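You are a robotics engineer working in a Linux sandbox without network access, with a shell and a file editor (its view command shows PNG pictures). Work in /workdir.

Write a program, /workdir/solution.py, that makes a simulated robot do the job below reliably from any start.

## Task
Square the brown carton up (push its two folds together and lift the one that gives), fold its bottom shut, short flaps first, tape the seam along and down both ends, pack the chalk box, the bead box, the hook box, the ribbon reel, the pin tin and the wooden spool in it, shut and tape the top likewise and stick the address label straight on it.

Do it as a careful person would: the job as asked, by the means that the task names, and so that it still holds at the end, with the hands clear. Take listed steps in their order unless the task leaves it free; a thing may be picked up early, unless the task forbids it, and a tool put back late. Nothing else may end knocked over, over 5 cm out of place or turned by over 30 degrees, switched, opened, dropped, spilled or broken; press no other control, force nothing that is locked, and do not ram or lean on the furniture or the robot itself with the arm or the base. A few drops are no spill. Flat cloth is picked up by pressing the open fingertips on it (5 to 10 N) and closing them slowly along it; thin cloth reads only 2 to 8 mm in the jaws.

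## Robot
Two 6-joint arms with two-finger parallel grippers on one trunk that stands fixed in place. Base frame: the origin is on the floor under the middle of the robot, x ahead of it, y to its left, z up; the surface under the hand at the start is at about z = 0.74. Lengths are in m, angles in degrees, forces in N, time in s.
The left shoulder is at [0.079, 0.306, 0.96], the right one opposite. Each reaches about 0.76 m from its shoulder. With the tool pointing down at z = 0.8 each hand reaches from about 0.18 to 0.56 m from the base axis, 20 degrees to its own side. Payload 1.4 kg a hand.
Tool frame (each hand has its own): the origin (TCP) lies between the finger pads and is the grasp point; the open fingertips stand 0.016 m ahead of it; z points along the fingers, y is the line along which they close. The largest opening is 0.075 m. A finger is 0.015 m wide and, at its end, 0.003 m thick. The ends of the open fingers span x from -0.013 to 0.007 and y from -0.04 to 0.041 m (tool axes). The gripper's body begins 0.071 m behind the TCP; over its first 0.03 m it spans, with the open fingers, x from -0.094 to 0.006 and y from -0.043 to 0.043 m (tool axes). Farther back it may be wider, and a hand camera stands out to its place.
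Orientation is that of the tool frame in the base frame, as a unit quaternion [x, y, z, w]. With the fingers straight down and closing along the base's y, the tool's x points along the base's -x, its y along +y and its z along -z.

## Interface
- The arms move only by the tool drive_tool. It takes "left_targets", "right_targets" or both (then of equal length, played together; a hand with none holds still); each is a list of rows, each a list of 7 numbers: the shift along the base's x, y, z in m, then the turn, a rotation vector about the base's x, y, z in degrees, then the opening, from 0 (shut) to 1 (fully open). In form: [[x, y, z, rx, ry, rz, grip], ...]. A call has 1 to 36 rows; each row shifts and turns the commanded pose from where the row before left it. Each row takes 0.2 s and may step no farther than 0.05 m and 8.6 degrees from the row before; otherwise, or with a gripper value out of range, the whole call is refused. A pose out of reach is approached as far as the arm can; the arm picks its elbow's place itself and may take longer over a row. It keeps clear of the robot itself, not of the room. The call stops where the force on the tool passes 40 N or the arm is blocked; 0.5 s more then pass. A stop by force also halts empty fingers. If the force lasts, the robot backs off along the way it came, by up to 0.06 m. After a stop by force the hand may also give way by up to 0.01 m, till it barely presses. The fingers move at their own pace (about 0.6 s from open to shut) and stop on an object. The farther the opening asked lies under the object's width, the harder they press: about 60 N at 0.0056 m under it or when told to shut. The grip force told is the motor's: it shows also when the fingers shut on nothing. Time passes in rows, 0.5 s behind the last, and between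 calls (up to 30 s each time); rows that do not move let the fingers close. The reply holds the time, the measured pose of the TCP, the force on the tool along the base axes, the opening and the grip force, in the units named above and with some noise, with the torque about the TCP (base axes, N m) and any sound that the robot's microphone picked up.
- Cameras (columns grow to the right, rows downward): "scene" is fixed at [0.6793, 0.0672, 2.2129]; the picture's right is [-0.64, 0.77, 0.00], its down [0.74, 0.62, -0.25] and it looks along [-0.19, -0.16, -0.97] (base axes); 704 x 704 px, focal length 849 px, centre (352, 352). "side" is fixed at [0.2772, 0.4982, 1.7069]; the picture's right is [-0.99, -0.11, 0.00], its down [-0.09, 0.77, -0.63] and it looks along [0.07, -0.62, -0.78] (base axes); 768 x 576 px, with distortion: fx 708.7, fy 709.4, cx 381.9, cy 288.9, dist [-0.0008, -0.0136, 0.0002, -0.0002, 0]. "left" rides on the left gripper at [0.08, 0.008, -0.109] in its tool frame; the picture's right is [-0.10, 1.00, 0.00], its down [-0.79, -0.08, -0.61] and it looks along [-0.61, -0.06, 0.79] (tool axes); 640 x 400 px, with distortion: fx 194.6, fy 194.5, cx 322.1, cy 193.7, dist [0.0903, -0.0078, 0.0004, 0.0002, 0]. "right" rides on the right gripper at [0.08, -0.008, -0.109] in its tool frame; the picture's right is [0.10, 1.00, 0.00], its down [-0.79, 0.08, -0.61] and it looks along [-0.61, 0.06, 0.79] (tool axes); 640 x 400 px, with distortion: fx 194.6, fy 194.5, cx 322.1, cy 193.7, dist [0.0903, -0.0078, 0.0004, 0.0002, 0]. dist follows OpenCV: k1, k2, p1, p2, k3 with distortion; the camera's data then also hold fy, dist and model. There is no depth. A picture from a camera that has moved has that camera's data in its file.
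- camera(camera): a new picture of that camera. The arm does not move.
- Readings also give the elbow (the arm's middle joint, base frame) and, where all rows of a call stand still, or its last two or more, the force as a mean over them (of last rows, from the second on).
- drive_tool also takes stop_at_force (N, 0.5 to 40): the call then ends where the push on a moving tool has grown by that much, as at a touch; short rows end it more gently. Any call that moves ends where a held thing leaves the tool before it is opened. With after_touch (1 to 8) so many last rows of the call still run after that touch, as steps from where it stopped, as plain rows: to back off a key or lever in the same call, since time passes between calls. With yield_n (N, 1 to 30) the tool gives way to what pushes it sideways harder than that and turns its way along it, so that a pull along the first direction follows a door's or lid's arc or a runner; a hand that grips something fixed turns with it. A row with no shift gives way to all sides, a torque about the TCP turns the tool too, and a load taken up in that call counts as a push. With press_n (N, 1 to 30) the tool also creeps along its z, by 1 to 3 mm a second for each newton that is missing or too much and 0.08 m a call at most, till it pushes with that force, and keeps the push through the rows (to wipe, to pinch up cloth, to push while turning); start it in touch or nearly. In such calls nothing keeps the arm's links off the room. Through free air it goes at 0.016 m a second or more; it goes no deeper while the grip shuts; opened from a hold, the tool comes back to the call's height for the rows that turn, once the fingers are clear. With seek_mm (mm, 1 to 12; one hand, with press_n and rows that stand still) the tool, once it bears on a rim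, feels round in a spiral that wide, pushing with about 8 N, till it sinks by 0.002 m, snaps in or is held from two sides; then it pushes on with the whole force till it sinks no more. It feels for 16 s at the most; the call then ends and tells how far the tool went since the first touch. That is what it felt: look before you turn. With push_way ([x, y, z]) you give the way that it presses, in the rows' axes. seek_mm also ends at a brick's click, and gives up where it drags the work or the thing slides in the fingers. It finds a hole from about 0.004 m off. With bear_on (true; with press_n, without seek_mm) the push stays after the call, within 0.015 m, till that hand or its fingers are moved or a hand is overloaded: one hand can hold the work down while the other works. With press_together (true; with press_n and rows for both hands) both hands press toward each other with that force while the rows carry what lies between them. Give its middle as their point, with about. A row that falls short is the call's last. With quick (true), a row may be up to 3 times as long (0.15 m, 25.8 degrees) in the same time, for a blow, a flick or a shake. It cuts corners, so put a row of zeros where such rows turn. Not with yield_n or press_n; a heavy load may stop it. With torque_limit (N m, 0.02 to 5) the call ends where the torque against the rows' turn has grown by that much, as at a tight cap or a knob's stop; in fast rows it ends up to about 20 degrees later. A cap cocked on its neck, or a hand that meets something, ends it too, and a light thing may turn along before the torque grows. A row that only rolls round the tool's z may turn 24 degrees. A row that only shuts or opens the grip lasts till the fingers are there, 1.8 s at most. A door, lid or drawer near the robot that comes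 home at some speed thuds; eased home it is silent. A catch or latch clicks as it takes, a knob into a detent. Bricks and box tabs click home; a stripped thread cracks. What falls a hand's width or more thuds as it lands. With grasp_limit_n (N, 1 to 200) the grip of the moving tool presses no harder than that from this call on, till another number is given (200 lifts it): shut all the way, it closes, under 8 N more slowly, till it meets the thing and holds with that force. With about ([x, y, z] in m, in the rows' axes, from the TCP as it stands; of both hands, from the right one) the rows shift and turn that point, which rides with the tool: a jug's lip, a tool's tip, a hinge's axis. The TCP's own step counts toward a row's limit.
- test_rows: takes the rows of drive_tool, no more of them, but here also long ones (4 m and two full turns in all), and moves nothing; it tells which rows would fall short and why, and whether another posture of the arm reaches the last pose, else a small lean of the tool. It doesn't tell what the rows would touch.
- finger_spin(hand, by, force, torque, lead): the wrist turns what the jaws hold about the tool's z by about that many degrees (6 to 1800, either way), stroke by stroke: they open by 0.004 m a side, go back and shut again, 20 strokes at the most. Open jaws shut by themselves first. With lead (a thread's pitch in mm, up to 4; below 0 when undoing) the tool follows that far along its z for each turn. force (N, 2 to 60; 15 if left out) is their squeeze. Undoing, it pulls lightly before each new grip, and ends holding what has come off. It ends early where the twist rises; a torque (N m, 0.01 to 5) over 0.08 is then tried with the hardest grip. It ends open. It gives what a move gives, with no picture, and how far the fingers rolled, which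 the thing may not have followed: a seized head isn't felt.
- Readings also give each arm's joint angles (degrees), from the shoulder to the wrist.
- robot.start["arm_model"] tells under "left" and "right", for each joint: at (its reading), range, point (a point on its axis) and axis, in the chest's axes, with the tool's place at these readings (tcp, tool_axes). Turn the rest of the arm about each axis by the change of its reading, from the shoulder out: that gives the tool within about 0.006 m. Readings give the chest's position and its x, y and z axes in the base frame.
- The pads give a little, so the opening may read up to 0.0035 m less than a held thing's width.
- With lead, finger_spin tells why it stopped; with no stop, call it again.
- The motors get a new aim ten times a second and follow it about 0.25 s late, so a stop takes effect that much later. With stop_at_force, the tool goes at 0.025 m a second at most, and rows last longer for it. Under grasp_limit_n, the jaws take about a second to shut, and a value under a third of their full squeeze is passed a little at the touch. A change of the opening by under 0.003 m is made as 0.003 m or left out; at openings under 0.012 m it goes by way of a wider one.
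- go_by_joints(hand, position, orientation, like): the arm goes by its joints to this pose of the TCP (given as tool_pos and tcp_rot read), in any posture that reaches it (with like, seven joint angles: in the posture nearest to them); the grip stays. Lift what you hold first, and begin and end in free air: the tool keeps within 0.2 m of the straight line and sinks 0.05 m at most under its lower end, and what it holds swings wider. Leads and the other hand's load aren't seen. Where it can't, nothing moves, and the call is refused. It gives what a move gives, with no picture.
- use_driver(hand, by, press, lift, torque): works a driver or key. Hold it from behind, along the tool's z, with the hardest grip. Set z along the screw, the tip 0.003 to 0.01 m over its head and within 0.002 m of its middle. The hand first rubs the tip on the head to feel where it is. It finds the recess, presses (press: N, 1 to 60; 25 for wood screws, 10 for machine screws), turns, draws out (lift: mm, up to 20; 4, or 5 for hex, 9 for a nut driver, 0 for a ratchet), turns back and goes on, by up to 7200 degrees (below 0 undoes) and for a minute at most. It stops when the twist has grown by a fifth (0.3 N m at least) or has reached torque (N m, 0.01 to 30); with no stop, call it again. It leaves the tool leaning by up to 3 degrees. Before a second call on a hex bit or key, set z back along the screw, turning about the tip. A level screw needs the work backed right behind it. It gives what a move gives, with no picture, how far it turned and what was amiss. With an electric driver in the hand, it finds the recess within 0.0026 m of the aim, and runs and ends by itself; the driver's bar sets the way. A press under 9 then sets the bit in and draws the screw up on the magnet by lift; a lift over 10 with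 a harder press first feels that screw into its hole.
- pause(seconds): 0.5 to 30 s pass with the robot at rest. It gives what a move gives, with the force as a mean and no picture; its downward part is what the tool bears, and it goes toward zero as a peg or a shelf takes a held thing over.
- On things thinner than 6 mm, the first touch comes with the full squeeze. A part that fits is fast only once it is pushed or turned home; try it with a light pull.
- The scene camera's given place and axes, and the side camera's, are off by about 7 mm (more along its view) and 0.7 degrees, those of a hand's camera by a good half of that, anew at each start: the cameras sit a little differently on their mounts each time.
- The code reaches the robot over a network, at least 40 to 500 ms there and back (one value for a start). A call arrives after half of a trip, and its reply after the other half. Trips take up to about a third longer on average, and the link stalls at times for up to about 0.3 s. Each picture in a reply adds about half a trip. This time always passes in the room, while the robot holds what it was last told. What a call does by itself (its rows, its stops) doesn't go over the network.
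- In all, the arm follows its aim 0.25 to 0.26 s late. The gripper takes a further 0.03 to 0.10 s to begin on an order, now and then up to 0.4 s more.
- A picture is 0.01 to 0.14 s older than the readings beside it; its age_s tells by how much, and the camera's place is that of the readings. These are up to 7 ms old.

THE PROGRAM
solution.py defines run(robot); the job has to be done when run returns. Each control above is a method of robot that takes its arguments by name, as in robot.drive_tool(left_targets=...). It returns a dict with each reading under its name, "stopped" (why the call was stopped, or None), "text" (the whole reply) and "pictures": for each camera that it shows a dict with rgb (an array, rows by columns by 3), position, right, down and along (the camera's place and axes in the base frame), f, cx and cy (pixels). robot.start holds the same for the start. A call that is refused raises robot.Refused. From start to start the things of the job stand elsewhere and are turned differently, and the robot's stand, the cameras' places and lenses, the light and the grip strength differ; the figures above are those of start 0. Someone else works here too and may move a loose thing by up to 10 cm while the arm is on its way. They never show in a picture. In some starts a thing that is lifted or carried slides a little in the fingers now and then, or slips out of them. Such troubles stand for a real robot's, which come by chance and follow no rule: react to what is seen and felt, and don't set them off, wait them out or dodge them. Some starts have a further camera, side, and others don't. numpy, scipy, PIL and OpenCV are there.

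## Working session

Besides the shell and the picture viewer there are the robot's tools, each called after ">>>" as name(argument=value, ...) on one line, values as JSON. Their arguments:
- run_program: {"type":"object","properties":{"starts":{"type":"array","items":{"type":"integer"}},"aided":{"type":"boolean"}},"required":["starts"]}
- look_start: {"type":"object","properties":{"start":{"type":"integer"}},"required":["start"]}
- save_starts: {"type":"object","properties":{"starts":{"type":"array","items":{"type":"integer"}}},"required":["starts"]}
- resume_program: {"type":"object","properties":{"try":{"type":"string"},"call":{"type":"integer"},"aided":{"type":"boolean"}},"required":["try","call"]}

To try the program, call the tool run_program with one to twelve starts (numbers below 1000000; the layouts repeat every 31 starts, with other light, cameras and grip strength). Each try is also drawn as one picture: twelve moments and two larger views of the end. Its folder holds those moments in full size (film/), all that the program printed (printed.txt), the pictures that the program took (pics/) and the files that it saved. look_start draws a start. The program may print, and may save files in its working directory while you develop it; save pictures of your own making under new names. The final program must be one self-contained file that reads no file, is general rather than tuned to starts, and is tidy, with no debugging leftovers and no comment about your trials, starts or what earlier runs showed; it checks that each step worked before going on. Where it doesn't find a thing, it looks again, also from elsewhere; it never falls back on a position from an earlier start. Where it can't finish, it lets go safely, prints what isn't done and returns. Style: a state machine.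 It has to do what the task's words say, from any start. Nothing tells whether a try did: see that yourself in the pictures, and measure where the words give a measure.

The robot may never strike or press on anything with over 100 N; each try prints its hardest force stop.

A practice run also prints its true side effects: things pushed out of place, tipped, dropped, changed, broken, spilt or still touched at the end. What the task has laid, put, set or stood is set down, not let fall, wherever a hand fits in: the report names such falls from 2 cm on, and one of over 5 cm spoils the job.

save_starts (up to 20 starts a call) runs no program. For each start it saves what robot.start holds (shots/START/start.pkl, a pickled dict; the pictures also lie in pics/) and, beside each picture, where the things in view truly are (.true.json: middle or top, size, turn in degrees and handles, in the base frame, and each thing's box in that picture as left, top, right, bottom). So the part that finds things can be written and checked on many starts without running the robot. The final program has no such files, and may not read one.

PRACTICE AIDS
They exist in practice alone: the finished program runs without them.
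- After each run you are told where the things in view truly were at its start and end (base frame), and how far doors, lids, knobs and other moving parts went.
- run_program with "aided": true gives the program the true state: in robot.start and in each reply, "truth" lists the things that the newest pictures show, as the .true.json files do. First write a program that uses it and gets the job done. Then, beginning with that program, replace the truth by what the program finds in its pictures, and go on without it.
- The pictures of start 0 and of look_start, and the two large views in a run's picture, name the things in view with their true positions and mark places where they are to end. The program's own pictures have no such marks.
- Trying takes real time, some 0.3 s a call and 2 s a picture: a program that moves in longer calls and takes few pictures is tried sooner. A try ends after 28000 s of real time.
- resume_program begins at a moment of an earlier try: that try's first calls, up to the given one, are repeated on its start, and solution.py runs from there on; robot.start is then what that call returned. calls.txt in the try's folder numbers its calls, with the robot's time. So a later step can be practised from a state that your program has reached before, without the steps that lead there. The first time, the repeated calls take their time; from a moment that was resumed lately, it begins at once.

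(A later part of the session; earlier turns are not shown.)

```bash
cd /workdir; ls; wc -l solution.py src/*.py; cmp solution.py bak/solution112.py && echo same; diff -rq src bak/src112 | grep -v pycache
```

```text
bak
pics
runs
shots
solution.py
src
start0
tools
v
  3374 solution.py
   119 src/body.py
    77 src/calib.py
    74 src/carton.py
    33 src/dev.py
   109 src/dev0.py
    90 src/eyes.py
   265 src/find.py
    92 src/harness.py
   326 src/job.py
   197 src/job1.py
   274 src/job2.py
   149 src/job3.py
   130 src/job4.py
    86 src/job5.py
   231 src/kin.py
   253 src/motion.py
   822 src/plan.py
    73 src/room.py
   265 src/vision.py
    24 src/x_drop.py
  7063 total
same
```

```bash
cd /workdir; cat src/job3.py
```

```text
from job2 import *


# ---------------------------------------------------------------- working with the tape gun

ROLL_FORCE, CLEAR = 6.5, END + ROLLER_RADIUS


class Taper(Folder):
    """The moves with the tape gun."""

    def lift_gun(self, hold):
        arms, width = self.arms, np.abs(hold[:3, 1]) @ GUN_PARTS[0][1].half * 2
        opening = OPEN if 'tape gun' in self.fallen else width + 0.034
        T = lying_gun(self.approach('right', 'tape gun', lambda seen: over_gun(seen, hold, self.around('tape gun'))[1], opening)) @ hold
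        arms.line('right', backed(T, 0.05), T, step=0.012)
        if arms.lag('right') > 0.01:
            raise Trouble('the fingers do not get down beside the handle of the tape gun')
        arms.grip('right', 0, grasp_limit_n=200)
        if abs(arms.width('right') - width) > 0.006:
            raise Trouble('the fingers missed the handle of the tape gun')
        PEEK(self, 'right')
        self.gun_place = self.room.seen.pop('tape gun')
        self.hold, arms.load['right'] = hold, gun_load(hold)
        arms.weight['right'] = GUN_WEIGHT, apply(inv(hold), GUN_MIDDLE)
        arms.shift('right', 0.05 * UP, step=0.008)
        PEEK(self, 'right')

    def lay_gun(self, spot, *lean):
        arms, (leaning, resting) = self.arms, landing(spot, self.hold, *lean)
        self.go('right', shifted(leaning, 0.05 * UP), step=0.025)
        arms.line('right', shifted(leaning, 0.002 * UP), step=0.007)
        PEEK(self, 'right')
        arms.weight['right'], arms.load['right'], self.hold = (0.0, TIP), NO_LOAD, None
        self.room.seen['tape gun'] = spot
        arms.line('right', leaning)
        if any(lean):
            arms.line('right', resting, step=0.004, opening=arms.width('right') + 0.01)
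        elif spot.kind == 'tape gun':
            self.fallen.discard(spot.kind)
        self.let_go('right', 0.046, 0.06)

    def move_gun(self, goal):
        """Takes the gun a step toward the goal. If it cannot be taken, the carton makes room or the gun is dragged."""
        seen, blocks = self.room.seen['tape gun'], self.around('tape gun')
        margin, step = plan_gun_move(seen, goal, self.room, blocks)
        if margin > 0.5:
            TRACE('move gun', seen.kind, seen.place, seen.yaw, step[1].kind, step[1].place, step[1].yaw, step[2:])
            self.lift_gun(step[0])
            self.lay_gun(*step[1:])
            if step[1] is goal:
                return
        elif away := clear_of_gun(self.carton, seen, self.room):
            self.fallen.add('tape gun')
            self.shift_carton(away)
        else:
            TRACE('drag', seen.kind, seen.place, seen.yaw)
            self.fallen.add('tape gun')
            self.drag(*self.required(plan_gun_drag(seen, goal, self.room, blocks), 'take the tape gun'), 8)
        self.park()
        self.note('tape gun')

    def roll(self, *spots, step=0.006):
        """Takes the roller through spots: along the seam, above the top, the gun's slope, and its push along and down.

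        Returns where it has got to: along, across and above."""
        C, path = self.carton, []
        for along, up, slope, push, down in spots:
            G = working_gun(C, along, up, slope)
            pushes = [(push * C.e - down * UP, apply(G, ROLLER))]
            path.append(loaded('right', G @ self.hold, pushes))
        heard = len(self.arms.sounds)  # dev
        self.arms.line('right', *path, step=step)
        G = self.arms.pose('right', pushes) @ inv(self.hold)
        TRACE('roll', vec(*spots[-1]), (apply(G, ROLLER) - C.top) @ C.T[:3, :3], round(math.degrees(math.atan2(-G[2, 0], G[:3, 0] @ C.e))), self.arms.sounds[heard:])
        return (apply(G, ROLLER) - C.top) @ C.T[:3, :3]

    def strips(self):
        """For each strip of tape since this was last asked, how often it was heard coming off the roll."""
        heard, self.arms.sounds = ''.join(self.arms.sounds), []
        return [part.count('rip') for part in heard.split('snap')]

    def hold_down(self, T, point, force):
        """Lowers the left hand to T and presses down there with a point of it. Returns how far above that stays."""
        pushes = [(-force * UP, apply(T, point))]
        self.arms.line('left', T, loaded('left', T, pushes), step=0.007)
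        TRACE('hold', apply(self.arms.pose('left', pushes), point) - apply(T, point), self.arms.force('left'))
        return (apply(self.arms.pose('left', pushes), point) - apply(T, point))[2]

    def roll_on_end(self, side, slope, heights):
        """Rolls over an end wall through some heights, and pushes harder till the tape is heard. Returns the strips."""
        for force in ROLL_FORCE + (vec(0, 2.5, 5) if side > 0 else vec(0.5, 2.5)):
            self.roll((side * CLEAR, heights[0], slope, -side * force, 0))
            if 'rip' in self.arms.sounds:
                break
        for up in heights[1:]:
            caught_on_edge = self.roll((side * CLEAR, up, slope, -side * force, -side))[2] > max(up + 0.005, -0.014)
            if caught_on_edge and side < 0:
                self.roll((side * (CLEAR + 0.002), up, slope, 0, 0), (side * CLEAR, up, slope, -side * force, 0))
        return self.strips()

    def tape_seam(self):
        arms, C, blocks = self.arms, self.carton, self.room.blocks()
        paddle = self.required(plan_paddle(C, blocks), 'hold the flaps down')
        self.go('right', working_gun(C, 0.155, -0.055, 88) @ self.hold, step=0.025)
        arms.travel('left', shifted(paddle_pose(C, paddle), 0.085 * UP), self.around(), 0)
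        C = self.unmoved(loose(0.004, 1.5, 1, 3, 4))
        above = self.hold_down(paddle_pose(C, paddle), PALM_SIDE, 22)
        self.carton = C.but(L=90, R=90, N=88, F=88)
        C = self.locate(loose(0.006, 2, 1, 0, 4), (), ['left'])
        if above > 0.004 or min(C.flaps.values()) < 66:
            raise Trouble('the long flaps do not go down')
        self.strips()
        self.roll((CLEAR, -0.046, 88, 0, 0))
        first = self.roll_on_end(1, 88, (-0.046, -0.036, -0.024, -0.008))
        self.roll((CLEAR, -0.004, 88, -1, -1))
        for up in (0.02, 0.027):
            if self.roll((CLEAR, up - 0.004, 88, 0, -1), (0.112, up + 0.004, 88, 0, 0), (0.098, up, 88, 0, 0))[0] < 0.103:
                break
        raised = self.roll((0.096, 0.014, 88, 0, ROLL_FORCE))[2] - 0.0125
        self.hold = shifted(self.hold, (-0.7 * np.clip(raised, -0.006, 0.012), 0, 0))
        self.roll((0.05, 0.014, 88, -1, ROLL_FORCE))
        begun = self.strips()
        PEEK(self, 'left')
        steady = steady_pose(C, self.required(plan_steady(C, blocks), 'hold the carton'))
        arms.line('left', paddle_pose(C, paddle), shifted(paddle_pose(C, paddle), 0.04 * UP), step=0.01)
        if first[-1] < 2 or len(begun) > 1 or not begun[0]:
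            raise Trouble('the tape has not taken hold')
        arms.travel('left', shifted(steady, 0.035 * UP), self.around())
        self.hold_down(shifted(steady, 0.004 * UP), TIP, 16)
        for along, slope in ((0, 78), (-0.04, 60), (-0.075, 52), (-0.104, 46)):
            self.roll((along, 0.014, slope, -1, ROLL_FORCE))
        top = self.strips()
        PEEK(self)
        reached = self.roll((-0.106, 0.014, 45, -1, 0), (-CLEAR - 0.002, 0.014, 40, -1, 0), (-CLEAR - 0.002, -0.002, 38, 0, 1))[2]
        up = -0.002 + np.clip(-0.0195 - reached, -0.016, 0.004)
        self.roll((-CLEAR - 0.002, up, 38, 0, 1))
        last = self.roll_on_end(-1, 38, np.linspace(up - 0.001, -0.042, 4))
        PEEK(self, 'left')
        self.roll((-CLEAR, -0.042, 38, 1, 1), (-CLEAR, -0.054, 42, 1, 1))
        for slope in range(46, 75, 4):
            if len(last) == 1 and 'snap' not in arms.sounds:
                self.roll((-CLEAR, -0.054, slope, 2, 1))
        self.roll((-0.15, -0.05, 60, 0, 0), (-0.16, 0.05, 65, 0, 0), step=0.012)
        self.roll((-0.02, 0.08, 70, 0, 0), step=0.02)
        arms.line('left', steady, shifted(steady, 0.045 * UP), step=0.01)
        TRACE('rips', first, begun, top, last)
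        if len(top) > 1 or top[0] < 4 or last[0] < 2:
            raise Trouble('the tape does not run along the whole seam and down both ends')
```

```bash
cd /workdir; cat v/lastend.py; python3 v/lastend.py 'runs/111_*' | cut -c1-260; cat tools/sol.sh; cat tools/ed.py; ls runs | tail -30
```

```text
import sys,glob,re,numpy as np
for d in sorted(glob.glob(sys.argv[1])):
    try: L=open(d+'/trace.txt').read().split('\n')
    except: continue
    out=None
    for l in L:
        m=re.match(r'\s+roll \[(.*?)\] \[(.*?)\] (-?\d+) \[(.*)\]',l)
        if m:
            c=np.array(m[1].split(),float); g=np.array(m[2].split(),float)
            s=m[4].replace("'rip'",'R').replace("'snap'",'S').replace(', ','')
            if abs(c[0]+0.104)<1e-4: out=['top %.0f %.0f%s'%(g[0]*1e3,g[2]*1e3,s)]
            elif out is not None and c[1]>-0.05 and c[0]<-0.12 and c[1]<0: out.append('%.0f/%.0fN:%.0f,%.0f%s'%(c[1]*1e3,c[3],g[0]*1e3+127,g[2]*1e3,s))
        m=re.search(r'gun err\(uvw\) (\[.*?\])',l)
        if m and out is not None: out.append(re.sub(' +',' ',m[1]))
        if 'rips' in l and out: print(d[5:].replace('_start','/'),' '.join(out),l.split('] ')[-1]); out=None
111/101 top -119 -2R [-2 0 0] -2/0N:-5,-9 -10/0N:-6,-17 -11/7N:-2,-16R -21/7N:-1,-25 -32/7N:-1,-36R -42/7N:3,-46 [-8 3 -3] [2]
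111/101 top -107 6R [-4 7 -1] -2/0N:-8,-11 -8/0N:-8,-15 -9/7N:3,-7R -20/7N:3,-9 -31/7N:4,-9 -42/7N:4,-12 [-10 6 0] [1]
111/101 top -109 7R [-2 8 0] -2/0N:-9,-10 -9/0N:-8,-16 -10/7N:-6,-18R -21/7N:-6,-28 -31/7N:-6,-40R -42/7N:-6,-51R [-5 2 -1] [3]
111/102 top -106 12R [-2 3 -2] -2/0N:-9,-9 -10/0N:-10,-16 -11/7N:-2,-16R -21/7N:-1,-25R -32/7N:-2,-36 -42/7N:-1,-47R [-5 -2 -2] [3]
111/102 top -104 13RR [2 3 0] -2/0N:-7,-9 -10/0N:-8,-16 -11/7N:-5,-18R -22/7N:-5,-28R -32/7N:-5,-39 -42/7N:-5,-49R [-1 -2 -2] [3]
111/103 top -108 10R [-3 5 -5] -2/0N:-9,-9 -10/0N:-9,-17 -11/7N:-5,-18R -21/7N:-5,-26 -32/7N:-5,-37R -42/7N:-5,-47R [-5 2 -7] [3]
111/103 top -101 7RR [-2 6 3] -2/0N:-3,-14 -5/0N:-4,-17 -6/7N:-4,-20R -18/7N:-3,-32R -30/7N:-3,-45 -42/7N:-4,-57R [-6 0 1] [3]
111/103 top -102 8RR [-2 6 3] -2/0N:-5,-14 -5/0N:-5,-16 -6/7N:-6,-20R -18/7N:-6,-31R -30/7N:-6,-44 -42/7N:-6,-56R [-3 0 0] [3]
111/106 top -106 11R [-2 5 -1] -2/0N:-9,-9 -10/0N:-8,-17 -11/7N:-2,-16R -21/7N:-2,-26R -32/7N:-2,-36 -42/7N:-2,-47R [-4 -1 -2] [3]
111/106 top -104 12RR [0 5 0] -2/0N:-8,-10 -9/0N:-8,-16 -10/7N:-4,-16R -21/7N:-3,-26R -31/7N:-3,-36 -42/7N:-3,-47R [-3 -1 -2] [3]
111/106 top -103 12RR [-1 5 0] -2/0N:-8,-10 -10/0N:-8,-16 -10/7N:-3,-17R -21/7N:-3,-27R -32/7N:-4,-38 -42/7N:-3,-48R [-4 -1 -2] [3]
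111/106 top -103 11R [-1 5 1] -2/0N:-7,-9 -10/0N:-7,-17 -11/7N:-1,-16R -22/7N:-1,-26R -32/7N:-1,-37 -42/7N:-1,-47R [-4 0 -1] [3]
111/106 top -104 11R [-2 5 2] -2/0N:-8,-10 -10/0N:-7,-17 -10/7N:-1,-16R -21/7N:-1,-27R -32/7N:-1,-36 -42/7N:-1,-47R [-4 0 0] [3]
111/106 top -103 12R [-1 4 -3] -2/0N:-6,-9 -10/0N:-6,-17 -11/7N:-2,-16R -21/7N:-1,-27R -32/7N:-2,-37 -42/7N:-2,-47R [-4 0 -4] [3]
111/106 top -103 11R [-2 5 0] -2/0N:-5,-9 -10/0N:-4,-17 -11/7N:-1,-16R -21/7N:-0,-27R -32/7N:-0,-37 -42/7N:-0,-46R [-4 -1 -2] [3]
111/106 top -103 10R [-3 5 -2] -2/0N:-7,-8 -11/0N:-7,-18 -12/7N:-0,-14R -22/7N:-0,-27R -32/7N:-0,-37 -42/7N:-0,-47R [-5 -1 -4] [3]
111/106 top -103 10R [-3 5 -1] -2/0N:-6,-10 -9/0N:-5,-16 -10/7N:-0,-15R -21/7N:0,-26R -31/7N:-0,-34 -42/7N:0,-46R [-6 -1 -2] [3]
111/106 top -101 11R [-3 4 0] -2/0N:-2,-8 -10/0N:-1,-16 -12/7N:-0,-16R -22/7N:-0,-28R -32/7N:0,-38 -42/7N:0,-48R [-6 -1 -1] [3]
111/106 top -99 11R [-4 4 -5] -2/0N:0,-9 -10/0N:-0,-16 -11/7N:1,-17R -22/7N:1,-28R -32/7N:2,-36 -42/7N:1,-46R [-6 -1 -6] [3]
111/106 top -98 10RR [-4 4 -1] -2/0N:1,-9 -10/0N:-0,-16 -11/7N:4,-16R -22/7N:4,-25R -32/7N:3,-36 -42/7N:4,-47R [-6 -1 -3] [3]
111/106 top -100 10R [-5 5 -1] -2/0N:0,-8 -11/0N:0,-17 -12/7N:5,-17R -22/7N:6,-26R -32/7N:6,-35 -42/7N:6,-46R [-6 -1 -3] [3]
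111/106 top -100 10RR [-4 5 -2] -2/0N:0,-7 -12/0N:-0,-18 -13/7N:4,-16R -23/7N:4,-26R -32/7N:4,-36 -42/7N:4,-47R [-7 0 -4] [3]
111/106 top -103 11RR [ 1 4 -1] -2/0N:-9,-9 -10/0N:-10,-17 -11/7N:-5,-18R -21/7N:-4,-29R -32/7N:-5,-38 -42/7N:-5,-49R [-2 -2 -2] [3]
111/109 top -120 -2R [-3 0 -1] -2/0N:-8,-10 -9/0N:-9,-16 -10/7N:1,-13R -21/7N:1,-24 -31/7N:2,-35R -42/7N:1,-46 [-7 2 -4] [2]
111/109 top -107 8R [-2 7 0] -2/0N:-9,-11 -8/0N:-9,-17 -9/7N:-3,-15R -20/7N:-2,-26 -31/7N:-2,-38R -42/7N:-2,-49R [-4 -1 -3] [3]
111/112 top -108 10R [-1 7 -2] -2/0N:-8,-9 -10/0N:-8,-16 -11/7N:-2,-17R -21/7N:-1,-26 -32/7N:-2,-37R -42/7N:-2,-47R [-4 2 -4] [3]
111/112 top -106 7RR [-2 8 1] -2/0N:-8,-12 -7/0N:-8,-17 -8/7N:-3,-17R -20/7N:-3,-28 -31/7N:-3,-38R -42/7N:-3,-50R [-4 1 0] [3]
111/115 top -107 11R [-1 4 -7] -2/0N:-7,-6 -13/0N:-7,-16 -14/7N:-3,-16R -23/7N:-3,-25R -33/7N:-3,-34 -42/7N:-3,-45R [-4 -1 -8] [3]
111/115 top -106 10R [ 0 5 -4] -2/0N:-9,-8 -11/0N:-10,-16 -12/7N:-5,-17R -22/7N:-5,-26R -32/7N:-5,-37 -42/7N:-5,-46R [-2 -1 -4] [3]
111/120 top -113 8R [-2 -5 -6] -2/0N:-7,-7 -12/0N:-7,-17 -13/7N:-4,-19R -23/7N:-4,-27 -32/7N:-4,-36R -42/7N:-4,-46 [-7 3 -7] [2]
111/120 top -109 8R [ 2 -9 0] -2/0N:-7,-9 -10/0N:-7,-16 -11/7N:-2,-18R -21/7N:-2,-28 -32/7N:-2,-39R -42/7N:-2,-50R [-5 1 -5] [3]
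111/122 top -107 11R [-4 4 -2] -2/0N:-10,-8 -11/0N:-10,-16 -12/7N:-3,-14R -22/7N:-2,-25R -32/7N:-2,-35 -42/7N:-3,-46R [-6 -1 -2] [3]
111/122 top -106 8R [-3 4 1] -2/0N:-6,-12 -8/0N:-6,-17 -8/7N:-2,-16R -20/7N:-2,-27R -31/7N:-2,-38 -42/7N:-2,-48R [-5 -3 0] [3]
111/96 top -107 11R [-1 7 1] -2/0N:-9,-9 -10/0N:-9,-16 -11/7N:-4,-15R -21/7N:-4,-25R -32/7N:-3,-36 -42/7N:-3,-46R [-3 1 0] [3]
111/96 top -108 10R [-1 7 -3] -2/0N:-8,-9 -10/0N:-8,-17 -11/7N:-3,-16R -22/7N:-3,-26R -32/7N:-3,-36 -42/7N:-3,-46R [-4 1 -4] [3]
111/96 top -107 9R [ 0 7 -2] -2/0N:-10,-9 -10/0N:-9,-17 -11/7N:-4,-15R -21/7N:-3,-27R -32/7N:-4,-37 -42/7N:-4,-48R [-2 1 -3] [3]
111/98 top -108 10RR [-2 4 -3] -2/0N:-11,-9 -10/0N:-10,-16 -11/7N:-4,-15R -21/7N:-4,-26R -32/7N:-4,-36 -42/7N:-4,-47R [-6 -1 -3] [3]
111/98 top -106 9R [-1 5 -1] -2/0N:-8,-9 -10/0N:-8,-16 -11/7N:-5,-18R -21/7N:-4,-28R -32/7N:-4,-39 -42/7N:-4,-49R [-3 -1 -1] [3]
#!/bin/bash
# sol.sh [resume] [state] [stop state]
q(){ if [ -z "$1" -o "$1" = - ]; then echo None; else echo "'$1'"; fi; }
cat > /workdir/solution.py <<X
import sys; sys.path.insert(0,'/workdir/src')
def run(robot):
    import harness; harness.main(robot,$(q $1),$(q $2),lambda job,name: name==$(q $3))
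X
"""usage: from ed import sub"""
def sub(f,a,b,n=1):
    p='/workdir/src/'+f+'.py'; s=open(p).read()
    assert s.count(a)>=1 and (n==0 or s.count(a)==n),(f,s.count(a),a[:70])
    open(p,'w').write(s.replace(a,b))
def span(f,a,z,b):
    """replace from a up to (not including) z; z=None: to the end"""
    p='/workdir/src/'+f+'.py'; s=open(p).read(); assert s.count(a)==1,(f,s.count(a),a)
    i=s.index(a); j=len(s) if z is None else s.index(z,i+len(a))
    open(p,'w').write(s[:i]+b+s[j:])
108_start86
108_start88
108_start89
108_start90
108_start91
108_start92
109_start84
110_start88
111_start101
111_start102
111_start103
111_start106
111_start109
111_start112
111_start115
111_start120
111_start122
111_start96
111_start98
112_start111
112_start118
112_start119
112_start124
112_start125
112_start126
112_start128
112_start130
112_start131
112_start135
112_start136
```

```bash
cd /workdir; cat src/job.py
```

```text
from job5 import *


# ---------------------------------------------------------------- the state machine

PATIENCE = 26


class Job(Labeller):
    """Each state does one step, checks it and returns the next state. After trouble it is entered anew."""

    def __init__(self, robot):
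        super().__init__(robot)
        self.troubles = (Trouble, robot.Refused)
        self.gun_home = self.way_in = None
        self.guesses, self.seams, self.slips = [], 0, 0
        self.pushes = itertools.cycle((0.01, 0.013, 0.016))
        self.labelled = False

    def survey(self):
        self.carton, self.room = None, Room()
        self.park()
        scene = self.eyes.look('scene')
        flat = self.find('flat carton', [scene])
        scene.spread = vec(0, 0, 0.015, 0, 0, 0) + 1e-6
        fit = Fit(lying_flat(flat.place, flat.yaw), loose(0.012, 3), [scene])
        self.carton, self.eyes.scene_move = fit.shape, fit.moves[0] @ self.eyes.scene_move
        self.eyes.place(scene)
        for name in ('rod block', 'sheet'):
            self.note(name, [scene])
            self.room.anchor()
        views = self.true_up(scene)
        for name in ('rod block', 'tape gun', 'sheet', 'label', *ITEMS):
            self.note(name, views[:1])
            self.room.anchor()
        self.gun_home = self.room.seen['tape gun']
        return self.clear_bench

    def clear_bench(self):
        """Puts aside the items that lie where the carton will be worked on, or behind that place."""
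        C = upright(*PACKING_SPOTS[0], True)
        for name in ITEMS:
            seen, blocks = self.room.seen[name], self.around(name)
            if distances(seen.place[None], [WORK_ZONE])[0] < 0:
                margin, take = plan_take(seen, blocks)
                blocks += C.blocks() + [WORK_ZONE]
                further, put = plan_put(seen.kind, take, plan_packing(C, name, {}, blocks)[1], self.room, blocks)
                if min(margin, further) > 0:
                    self.lift_item(name, take)
                    self.put_item(*put)
        return self.make_room

    def make_room(self):
        self.park()
        self.review()
        C, blocks = self.locate(loose(0.01, 3, 3), ()), self.room.blocks()
        margin = min(squaring_margins(C, self.room, blocks))
        if margin < 6:
            better, goal = squaring_place(C, self.room, blocks)
            TRACE('slide', margin, better, goal.middle - C.middle, goal.yaw - C.yaw)
            gun = self.room.seen['tape gun']
            if min(better, plan_slide(C, goal, blocks)[0]) < 6 and gun_gap(gun, C.blocks()) < 50:
                further, aside = gun_aside(gun, C, self.room, self.around('tape gun'))
                if further > 8:
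                    self.move_gun(aside)
                    return self.make_room
            if better > margin + 3:
                self.slide_flat(goal)
                self.locate(loose(0.01, 4))
        return self.square

    def square(self):
        self.guesses = [self.carton.but(skew=a) for a in (2, 25, 50, 78)]
        self.open_up(next(self.pushes))
        if self.locate(loose(0.006, 2, 8, 3, 3)).skew < 55:
            raise Trouble('the carton has folded up again')
        return self.stand

    def spot(self, spots, margins, what, sealed=False):
        goal = self.required(best_place(spots, sealed or self.carton.sealed, margins, self.room, self.room.blocks()), what)
        TRACE('goal', goal.middle, goal.yaw)
        return goal

    def placed(self, spots, margins, what, *without):
        """Whether the carton stands well for some work. If not, it is shifted."""
        if min(margins(self.carton, self.room.blocks(*without))) > self.least:
            return True
        self.shift_carton(self.spot(spots, margins, what))

    def stand(self):
        """Brings the carton, open end up and squared, to a place where it can be worked on."""
        C = self.carton
        self.review()
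        spots, margins = (PACKING_SPOTS, packing_margins) if C.sealed else (FOLDING_SPOTS, short_flap_margins)
        lying, askew = C.w[2] < 0.5, not C.sealed and abs(C.skew - 90) > 5.5 and min(C.flaps[k] for k in 'LR') < 14
        if not (lying or askew or min(margins(C, self.room.blocks())) < self.least + 0.5):
            return self.fetch if C.sealed else self.fold_short

        def all_margins(goal, blocks):
            yield plan_raising(C, before_shearing(goal), blocks)[0] + 5
            yield from margins(goal, blocks)

        if self.packed:
            self.shift_carton(self.spot(spots, margins, 'work'))
        elif (plan := best_place(spots, C.sealed, all_margins, self.room, self.room.blocks()))[0] < 0.5 and lying:
            self.carry(self.required(lying_place(C, self.spot(spots, margins, 'work'), self.room, self.room.blocks()), 'shift the carton'))
        else:
            self.guesses = [C, self.required(plan, 'stand the carton up')]
            self.raise_up(self.guesses[1])
        self.locate(loose(0.008, 3, 4, 3, 4))
        return self.stand

    def fold_short(self):
        for k in 'NF':
            if self.carton.flaps[k] > 3.5 and min(self.carton.flaps[s] for s in 'LR') < 12:
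                self.bend(k, -10)
                self.locate(loose(0.008, 3, 3, 2, 5))
        for k in 'RL':
            if self.carton.flaps[k] < 14:
                self.bend(k, BEND[k])
                if self.locate(loose(0.008, 3, 3, 8, 2)).flaps[k] < 14:
                    raise Trouble('a short flap has not bent')
        if min(self.carton.flaps[k] for k in 'LR') < 58:
            self.press_short_flaps()
            self.locate(loose(0.008, 3, 3, 8, 2))
        return self.crease_short

    def crease_short(self):
        for k in 'RLRLRL':
            if self.carton.flaps[k] < 86:
                self.squeeze(k)
                if min(self.carton.flaps[s] for s in 'LR') >= 86:
                    self.locate(loose(0.008, 3, 2, 6, 2))
        if min(self.carton.flaps[k] for k in 'LR') < 85:
            raise Trouble('the short flaps do not stay down')
        return self.fold_long

    def fold_long(self):
        self.review()
        goal = self.spot(SEALING_SPOTS, sealing_margins, 'tape the seam')
        for k in 'NF':
            if self.carton.flaps[k] < 28:
                if plan_bend(self.carton, k, BEND[k], self.room.blocks(), goal)[0] < self.least:
                    self.shift_carton(goal)
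                self.bend(k, BEND[k], goal)
                if self.locate(loose(0.01, 4, 1.5, 3, 8)).flaps[k] < 28:
                    raise Trouble('a long flap has not bent')
        return self.take_gun

    def take_gun(self):
        """Takes the gun for work, after placing the carton and the gun for that if need be."""
        in_the_way = 'tape gun' in self.fallen and min(taping_margins(self.carton, self.room.blocks('tape gun'))) < self.least
        if in_the_way or min(gun_margins(self.room.seen['tape gun'], WORK_HOLD, self.around('tape gun'))) < LEAST_MARGIN:
            self.move_gun(self.required(gun_rest(self.gun_home, self.room, self.around('tape gun')), 'turn the tape gun round'))
        elif self.placed(SEALING_SPOTS, taping_margins, 'tape the seam', 'tape gun'):
            self.lift_gun(WORK_HOLD)
            return self.tape
        return self.take_gun

    def tape(self):
        self.guesses = [self.carton, self.carton.but(**SHUT)]
        self.tape_seam()
        return self.check_tape

    def check_tape(self):
        self.guesses = [self.carton.but(**SHUT), self.carton.but(N=43, F=43)]
        self.rest_gun()
        if min(self.locate(loose(0.008, 3, 1, 0, 6), HANDS, (), self.guesses).flaps.values()) < 66:
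            return self.take_gun
        self.seams += 1
        near_home = gap(self.room.seen['tape gun'].T, self.gun_home.T)[0] < 0.2
        return self.turn_round if near_home and self.seams < 2 else self.return_gun

    def rest_gun(self):
        if self.hold is not None:
            margin, rest = gun_rest(self.gun_home, self.room, self.around())
            self.lay_gun(rest if min(margin, *gun_margins(rest, self.hold, self.around())) > 1 else self.gun_place)

    def turn_round(self):
        self.review()
        end = self.spot(PACKING_SPOTS, packing_margins, 'pack the carton', True)
        margins = functools.partial(swinging_margins, start=self.carton, end=end)
        return self.lay_on_side if self.placed(SWINGING_SPOTS, margins, 'turn the carton over') else self.turn_round

    def lay_on_side(self):
        self.guesses = [self.carton, turned_over(self.carton)]
        self.swing_over()
        if not self.locate(loose(0.015, 4, 1.5, 1, 2), HANDS, (), self.guesses).sealed:
            raise Trouble('the carton has not swung over')
        return self.stand

    def fetch(self):
        """Takes the next item as it has to go into the carton, or first puts it where it can be taken so."""
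        waiting = [name for name in ITEMS if name not in self.packed]
        if not waiting:
            self.locate(loose(0.008, 3, 1, 2, 2))
            return self.fold_short
        relays = []
        for name in waiting:
            seen, blocks = self.room.seen[name], self.around(name)
            flat = alike(seen.kind, name)
            if flat:
                self.way_in, wanted = plan_packing(self.carton, name, self.packed | {'bumps': self.bumps}, blocks)
            else:
                wanted = functools.partial(plan_tipping, blocks=blocks)
            margin, take = wanted(seen)
            if margin > 4:
                if flat:
                    self.lift_item(name, take)
                    return self.stow
                further, put = plan_put(name, tipped_flat(name, take), None, self.room, blocks)
            else:
                margin, take = plan_take(seen, blocks)
                further, put = plan_put(seen.kind, take, wanted, self.room, blocks)
            relays.append((min(margin + 3, further), (name, take, put)))
            if relays[-1][0] > 2.5:
                break
        name, take, put = self.required(max(relays, key=lambda r: r[0]), 'take an item')
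        self.lift_item(name, take)
        self.put_item(*put)
        return self.fetch

    def stow(self):
        if self.held:
            self.set_inside(self.way_in)
        return self.fetch

    def return_gun(self):
        self.park()
        self.note('tape gun')
        d, a = gap(*[lying_gun(seen) @ frame(GUN_MIDDLE) for seen in (self.room.seen['tape gun'], self.gun_home)])
        if d < 0.02 and a < 12:
            return self.turn_round if self.seams < 2 else self.stick_label
        self.move_gun(self.gun_home)
        return self.return_gun

    def stick_label(self):
        if not self.labelled:
            if self.label is None:
                self.peel()
            self.lay_label()
        return self.smooth_label

    def smooth_label(self):
        self.locate(loose(0.006, 2))
        askew = self.dab_label()
        self.park()
        print('Done.' if abs(askew) < 5 else 'Not done: the label is %.0f degrees askew.' % abs(askew))

    def free_hands(self):
        """Lets go of the carton, notes what has left the fingers, takes both hands into the open and empties them."""
        arms = self.arms
        if self.labelled:
            self.label, arms.load['left'], arms.opening['left'] = None, NO_LOAD, max(arms.opening['left'], 0.012)
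        for hand in HANDS:
            pinching = not len(arms.load[hand]) and arms.width(hand) > arms.opening[hand] + 0.0008
            arms.play({hand: [arms.pose(hand)] * 4}, {hand: min(OPEN, arms.width(hand) + 0.025)} if pinching else None)
        if self.hold is not None and arms.width('right') < 0.012:
            self.lose('tape gun', 'right')
        if self.held and not self.still_held():
            self.lose(self.held[0], self.held[2][0])
        for hand in HANDS:
            arms.withdraw(hand, self.around())
        if self.held:
            self.put_back()
        self.rest_gun()
        self.park([h for h in HANDS if not len(arms.load[h])])

    def lose(self, name, hand):
        """Notes that a thing has left a hand. Till it is seen again, it is taken to lie under it."""
        self.hold = self.held = None
        self.arms.weight[hand], self.arms.load[hand] = (0.0, TIP), NO_LOAD
        self.room.seen[name] = Sighting(name, vec(*self.arms.tip(hand)[:2], TABLE + STENCILS[name].height), self.gun_home.yaw, 0.0)
        self.fallen.add(name)
        self.slips += 1

    def regroup(self, state):
        """Finds out how things stand after trouble, and returns the state to go on with."""
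        self.free_hands()
        if state == self.survey:
            return state
        guesses = [C for C in dict.fromkeys((self.carton, *self.guesses)) if max(abs(C.w[2]), abs(C.f[2])) > 0.9999]
        C = self.locate(loose(0.012, 4, 1.5 if self.seams else 8, 8, 8), [h for h in HANDS if not len(self.arms.load[h])], (), guesses)
        for name in [name for name, seen in self.room.seen.items() if not seen.score]:
            (self.seek if name in ITEMS else self.note)(name)
        self.review()
        if C.w[2] < 0.5 and state != self.clear_bench:
            return self.stand if C.skew > 55 else self.make_room
        if state in (self.fold_short, self.crease_short, self.fetch) and max(C.flaps[k] for k in 'NF') < 10:
            return self.stand
        return self.take_gun if state == self.tape else state

    def give_up(self):
        for step in (self.free_hands, self.park):
            try:
                step()
            except self.troubles as trouble:
                print('While letting go:', trouble)
        steps = [('shutting and taping the bottom', self.seams > 0), *[('packing the ' + name, name in self.packed) for name in ITEMS],
                 ('shutting and taping the top', self.seams > 1), ('sticking the label on', self.labelled), ('tidying up', False)]
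        print('Not done:', ', '.join(step for step, done in steps if not done) + '.')

    def run(self, state):
        """Goes from state to state. Gives up where one is entered too often, without the job getting on or a thing slipping."""
        efforts, upset, progress = collections.Counter(), False, None
        while state:
            if progress != (progress := (self.seams, len(self.packed), min(self.slips, 20))):
                efforts, self.least = collections.Counter(), LEAST_MARGIN
            efforts[state.__name__] += 3 if upset else 1
            if efforts[state.__name__] > PATIENCE:
                return self.give_up()
            try:
                if upset:
                    state, upset = self.regroup(state), False
                CHECKPOINT(self, state)
                self.guesses = [self.carton]
                state = state()
            except self.troubles as trouble:
                print('Trouble in %s: %s' % (state.__name__, trouble))
                BLAME()
                upset = True


def run(robot):
    job = Job(robot)
    job.run(job.survey)
```

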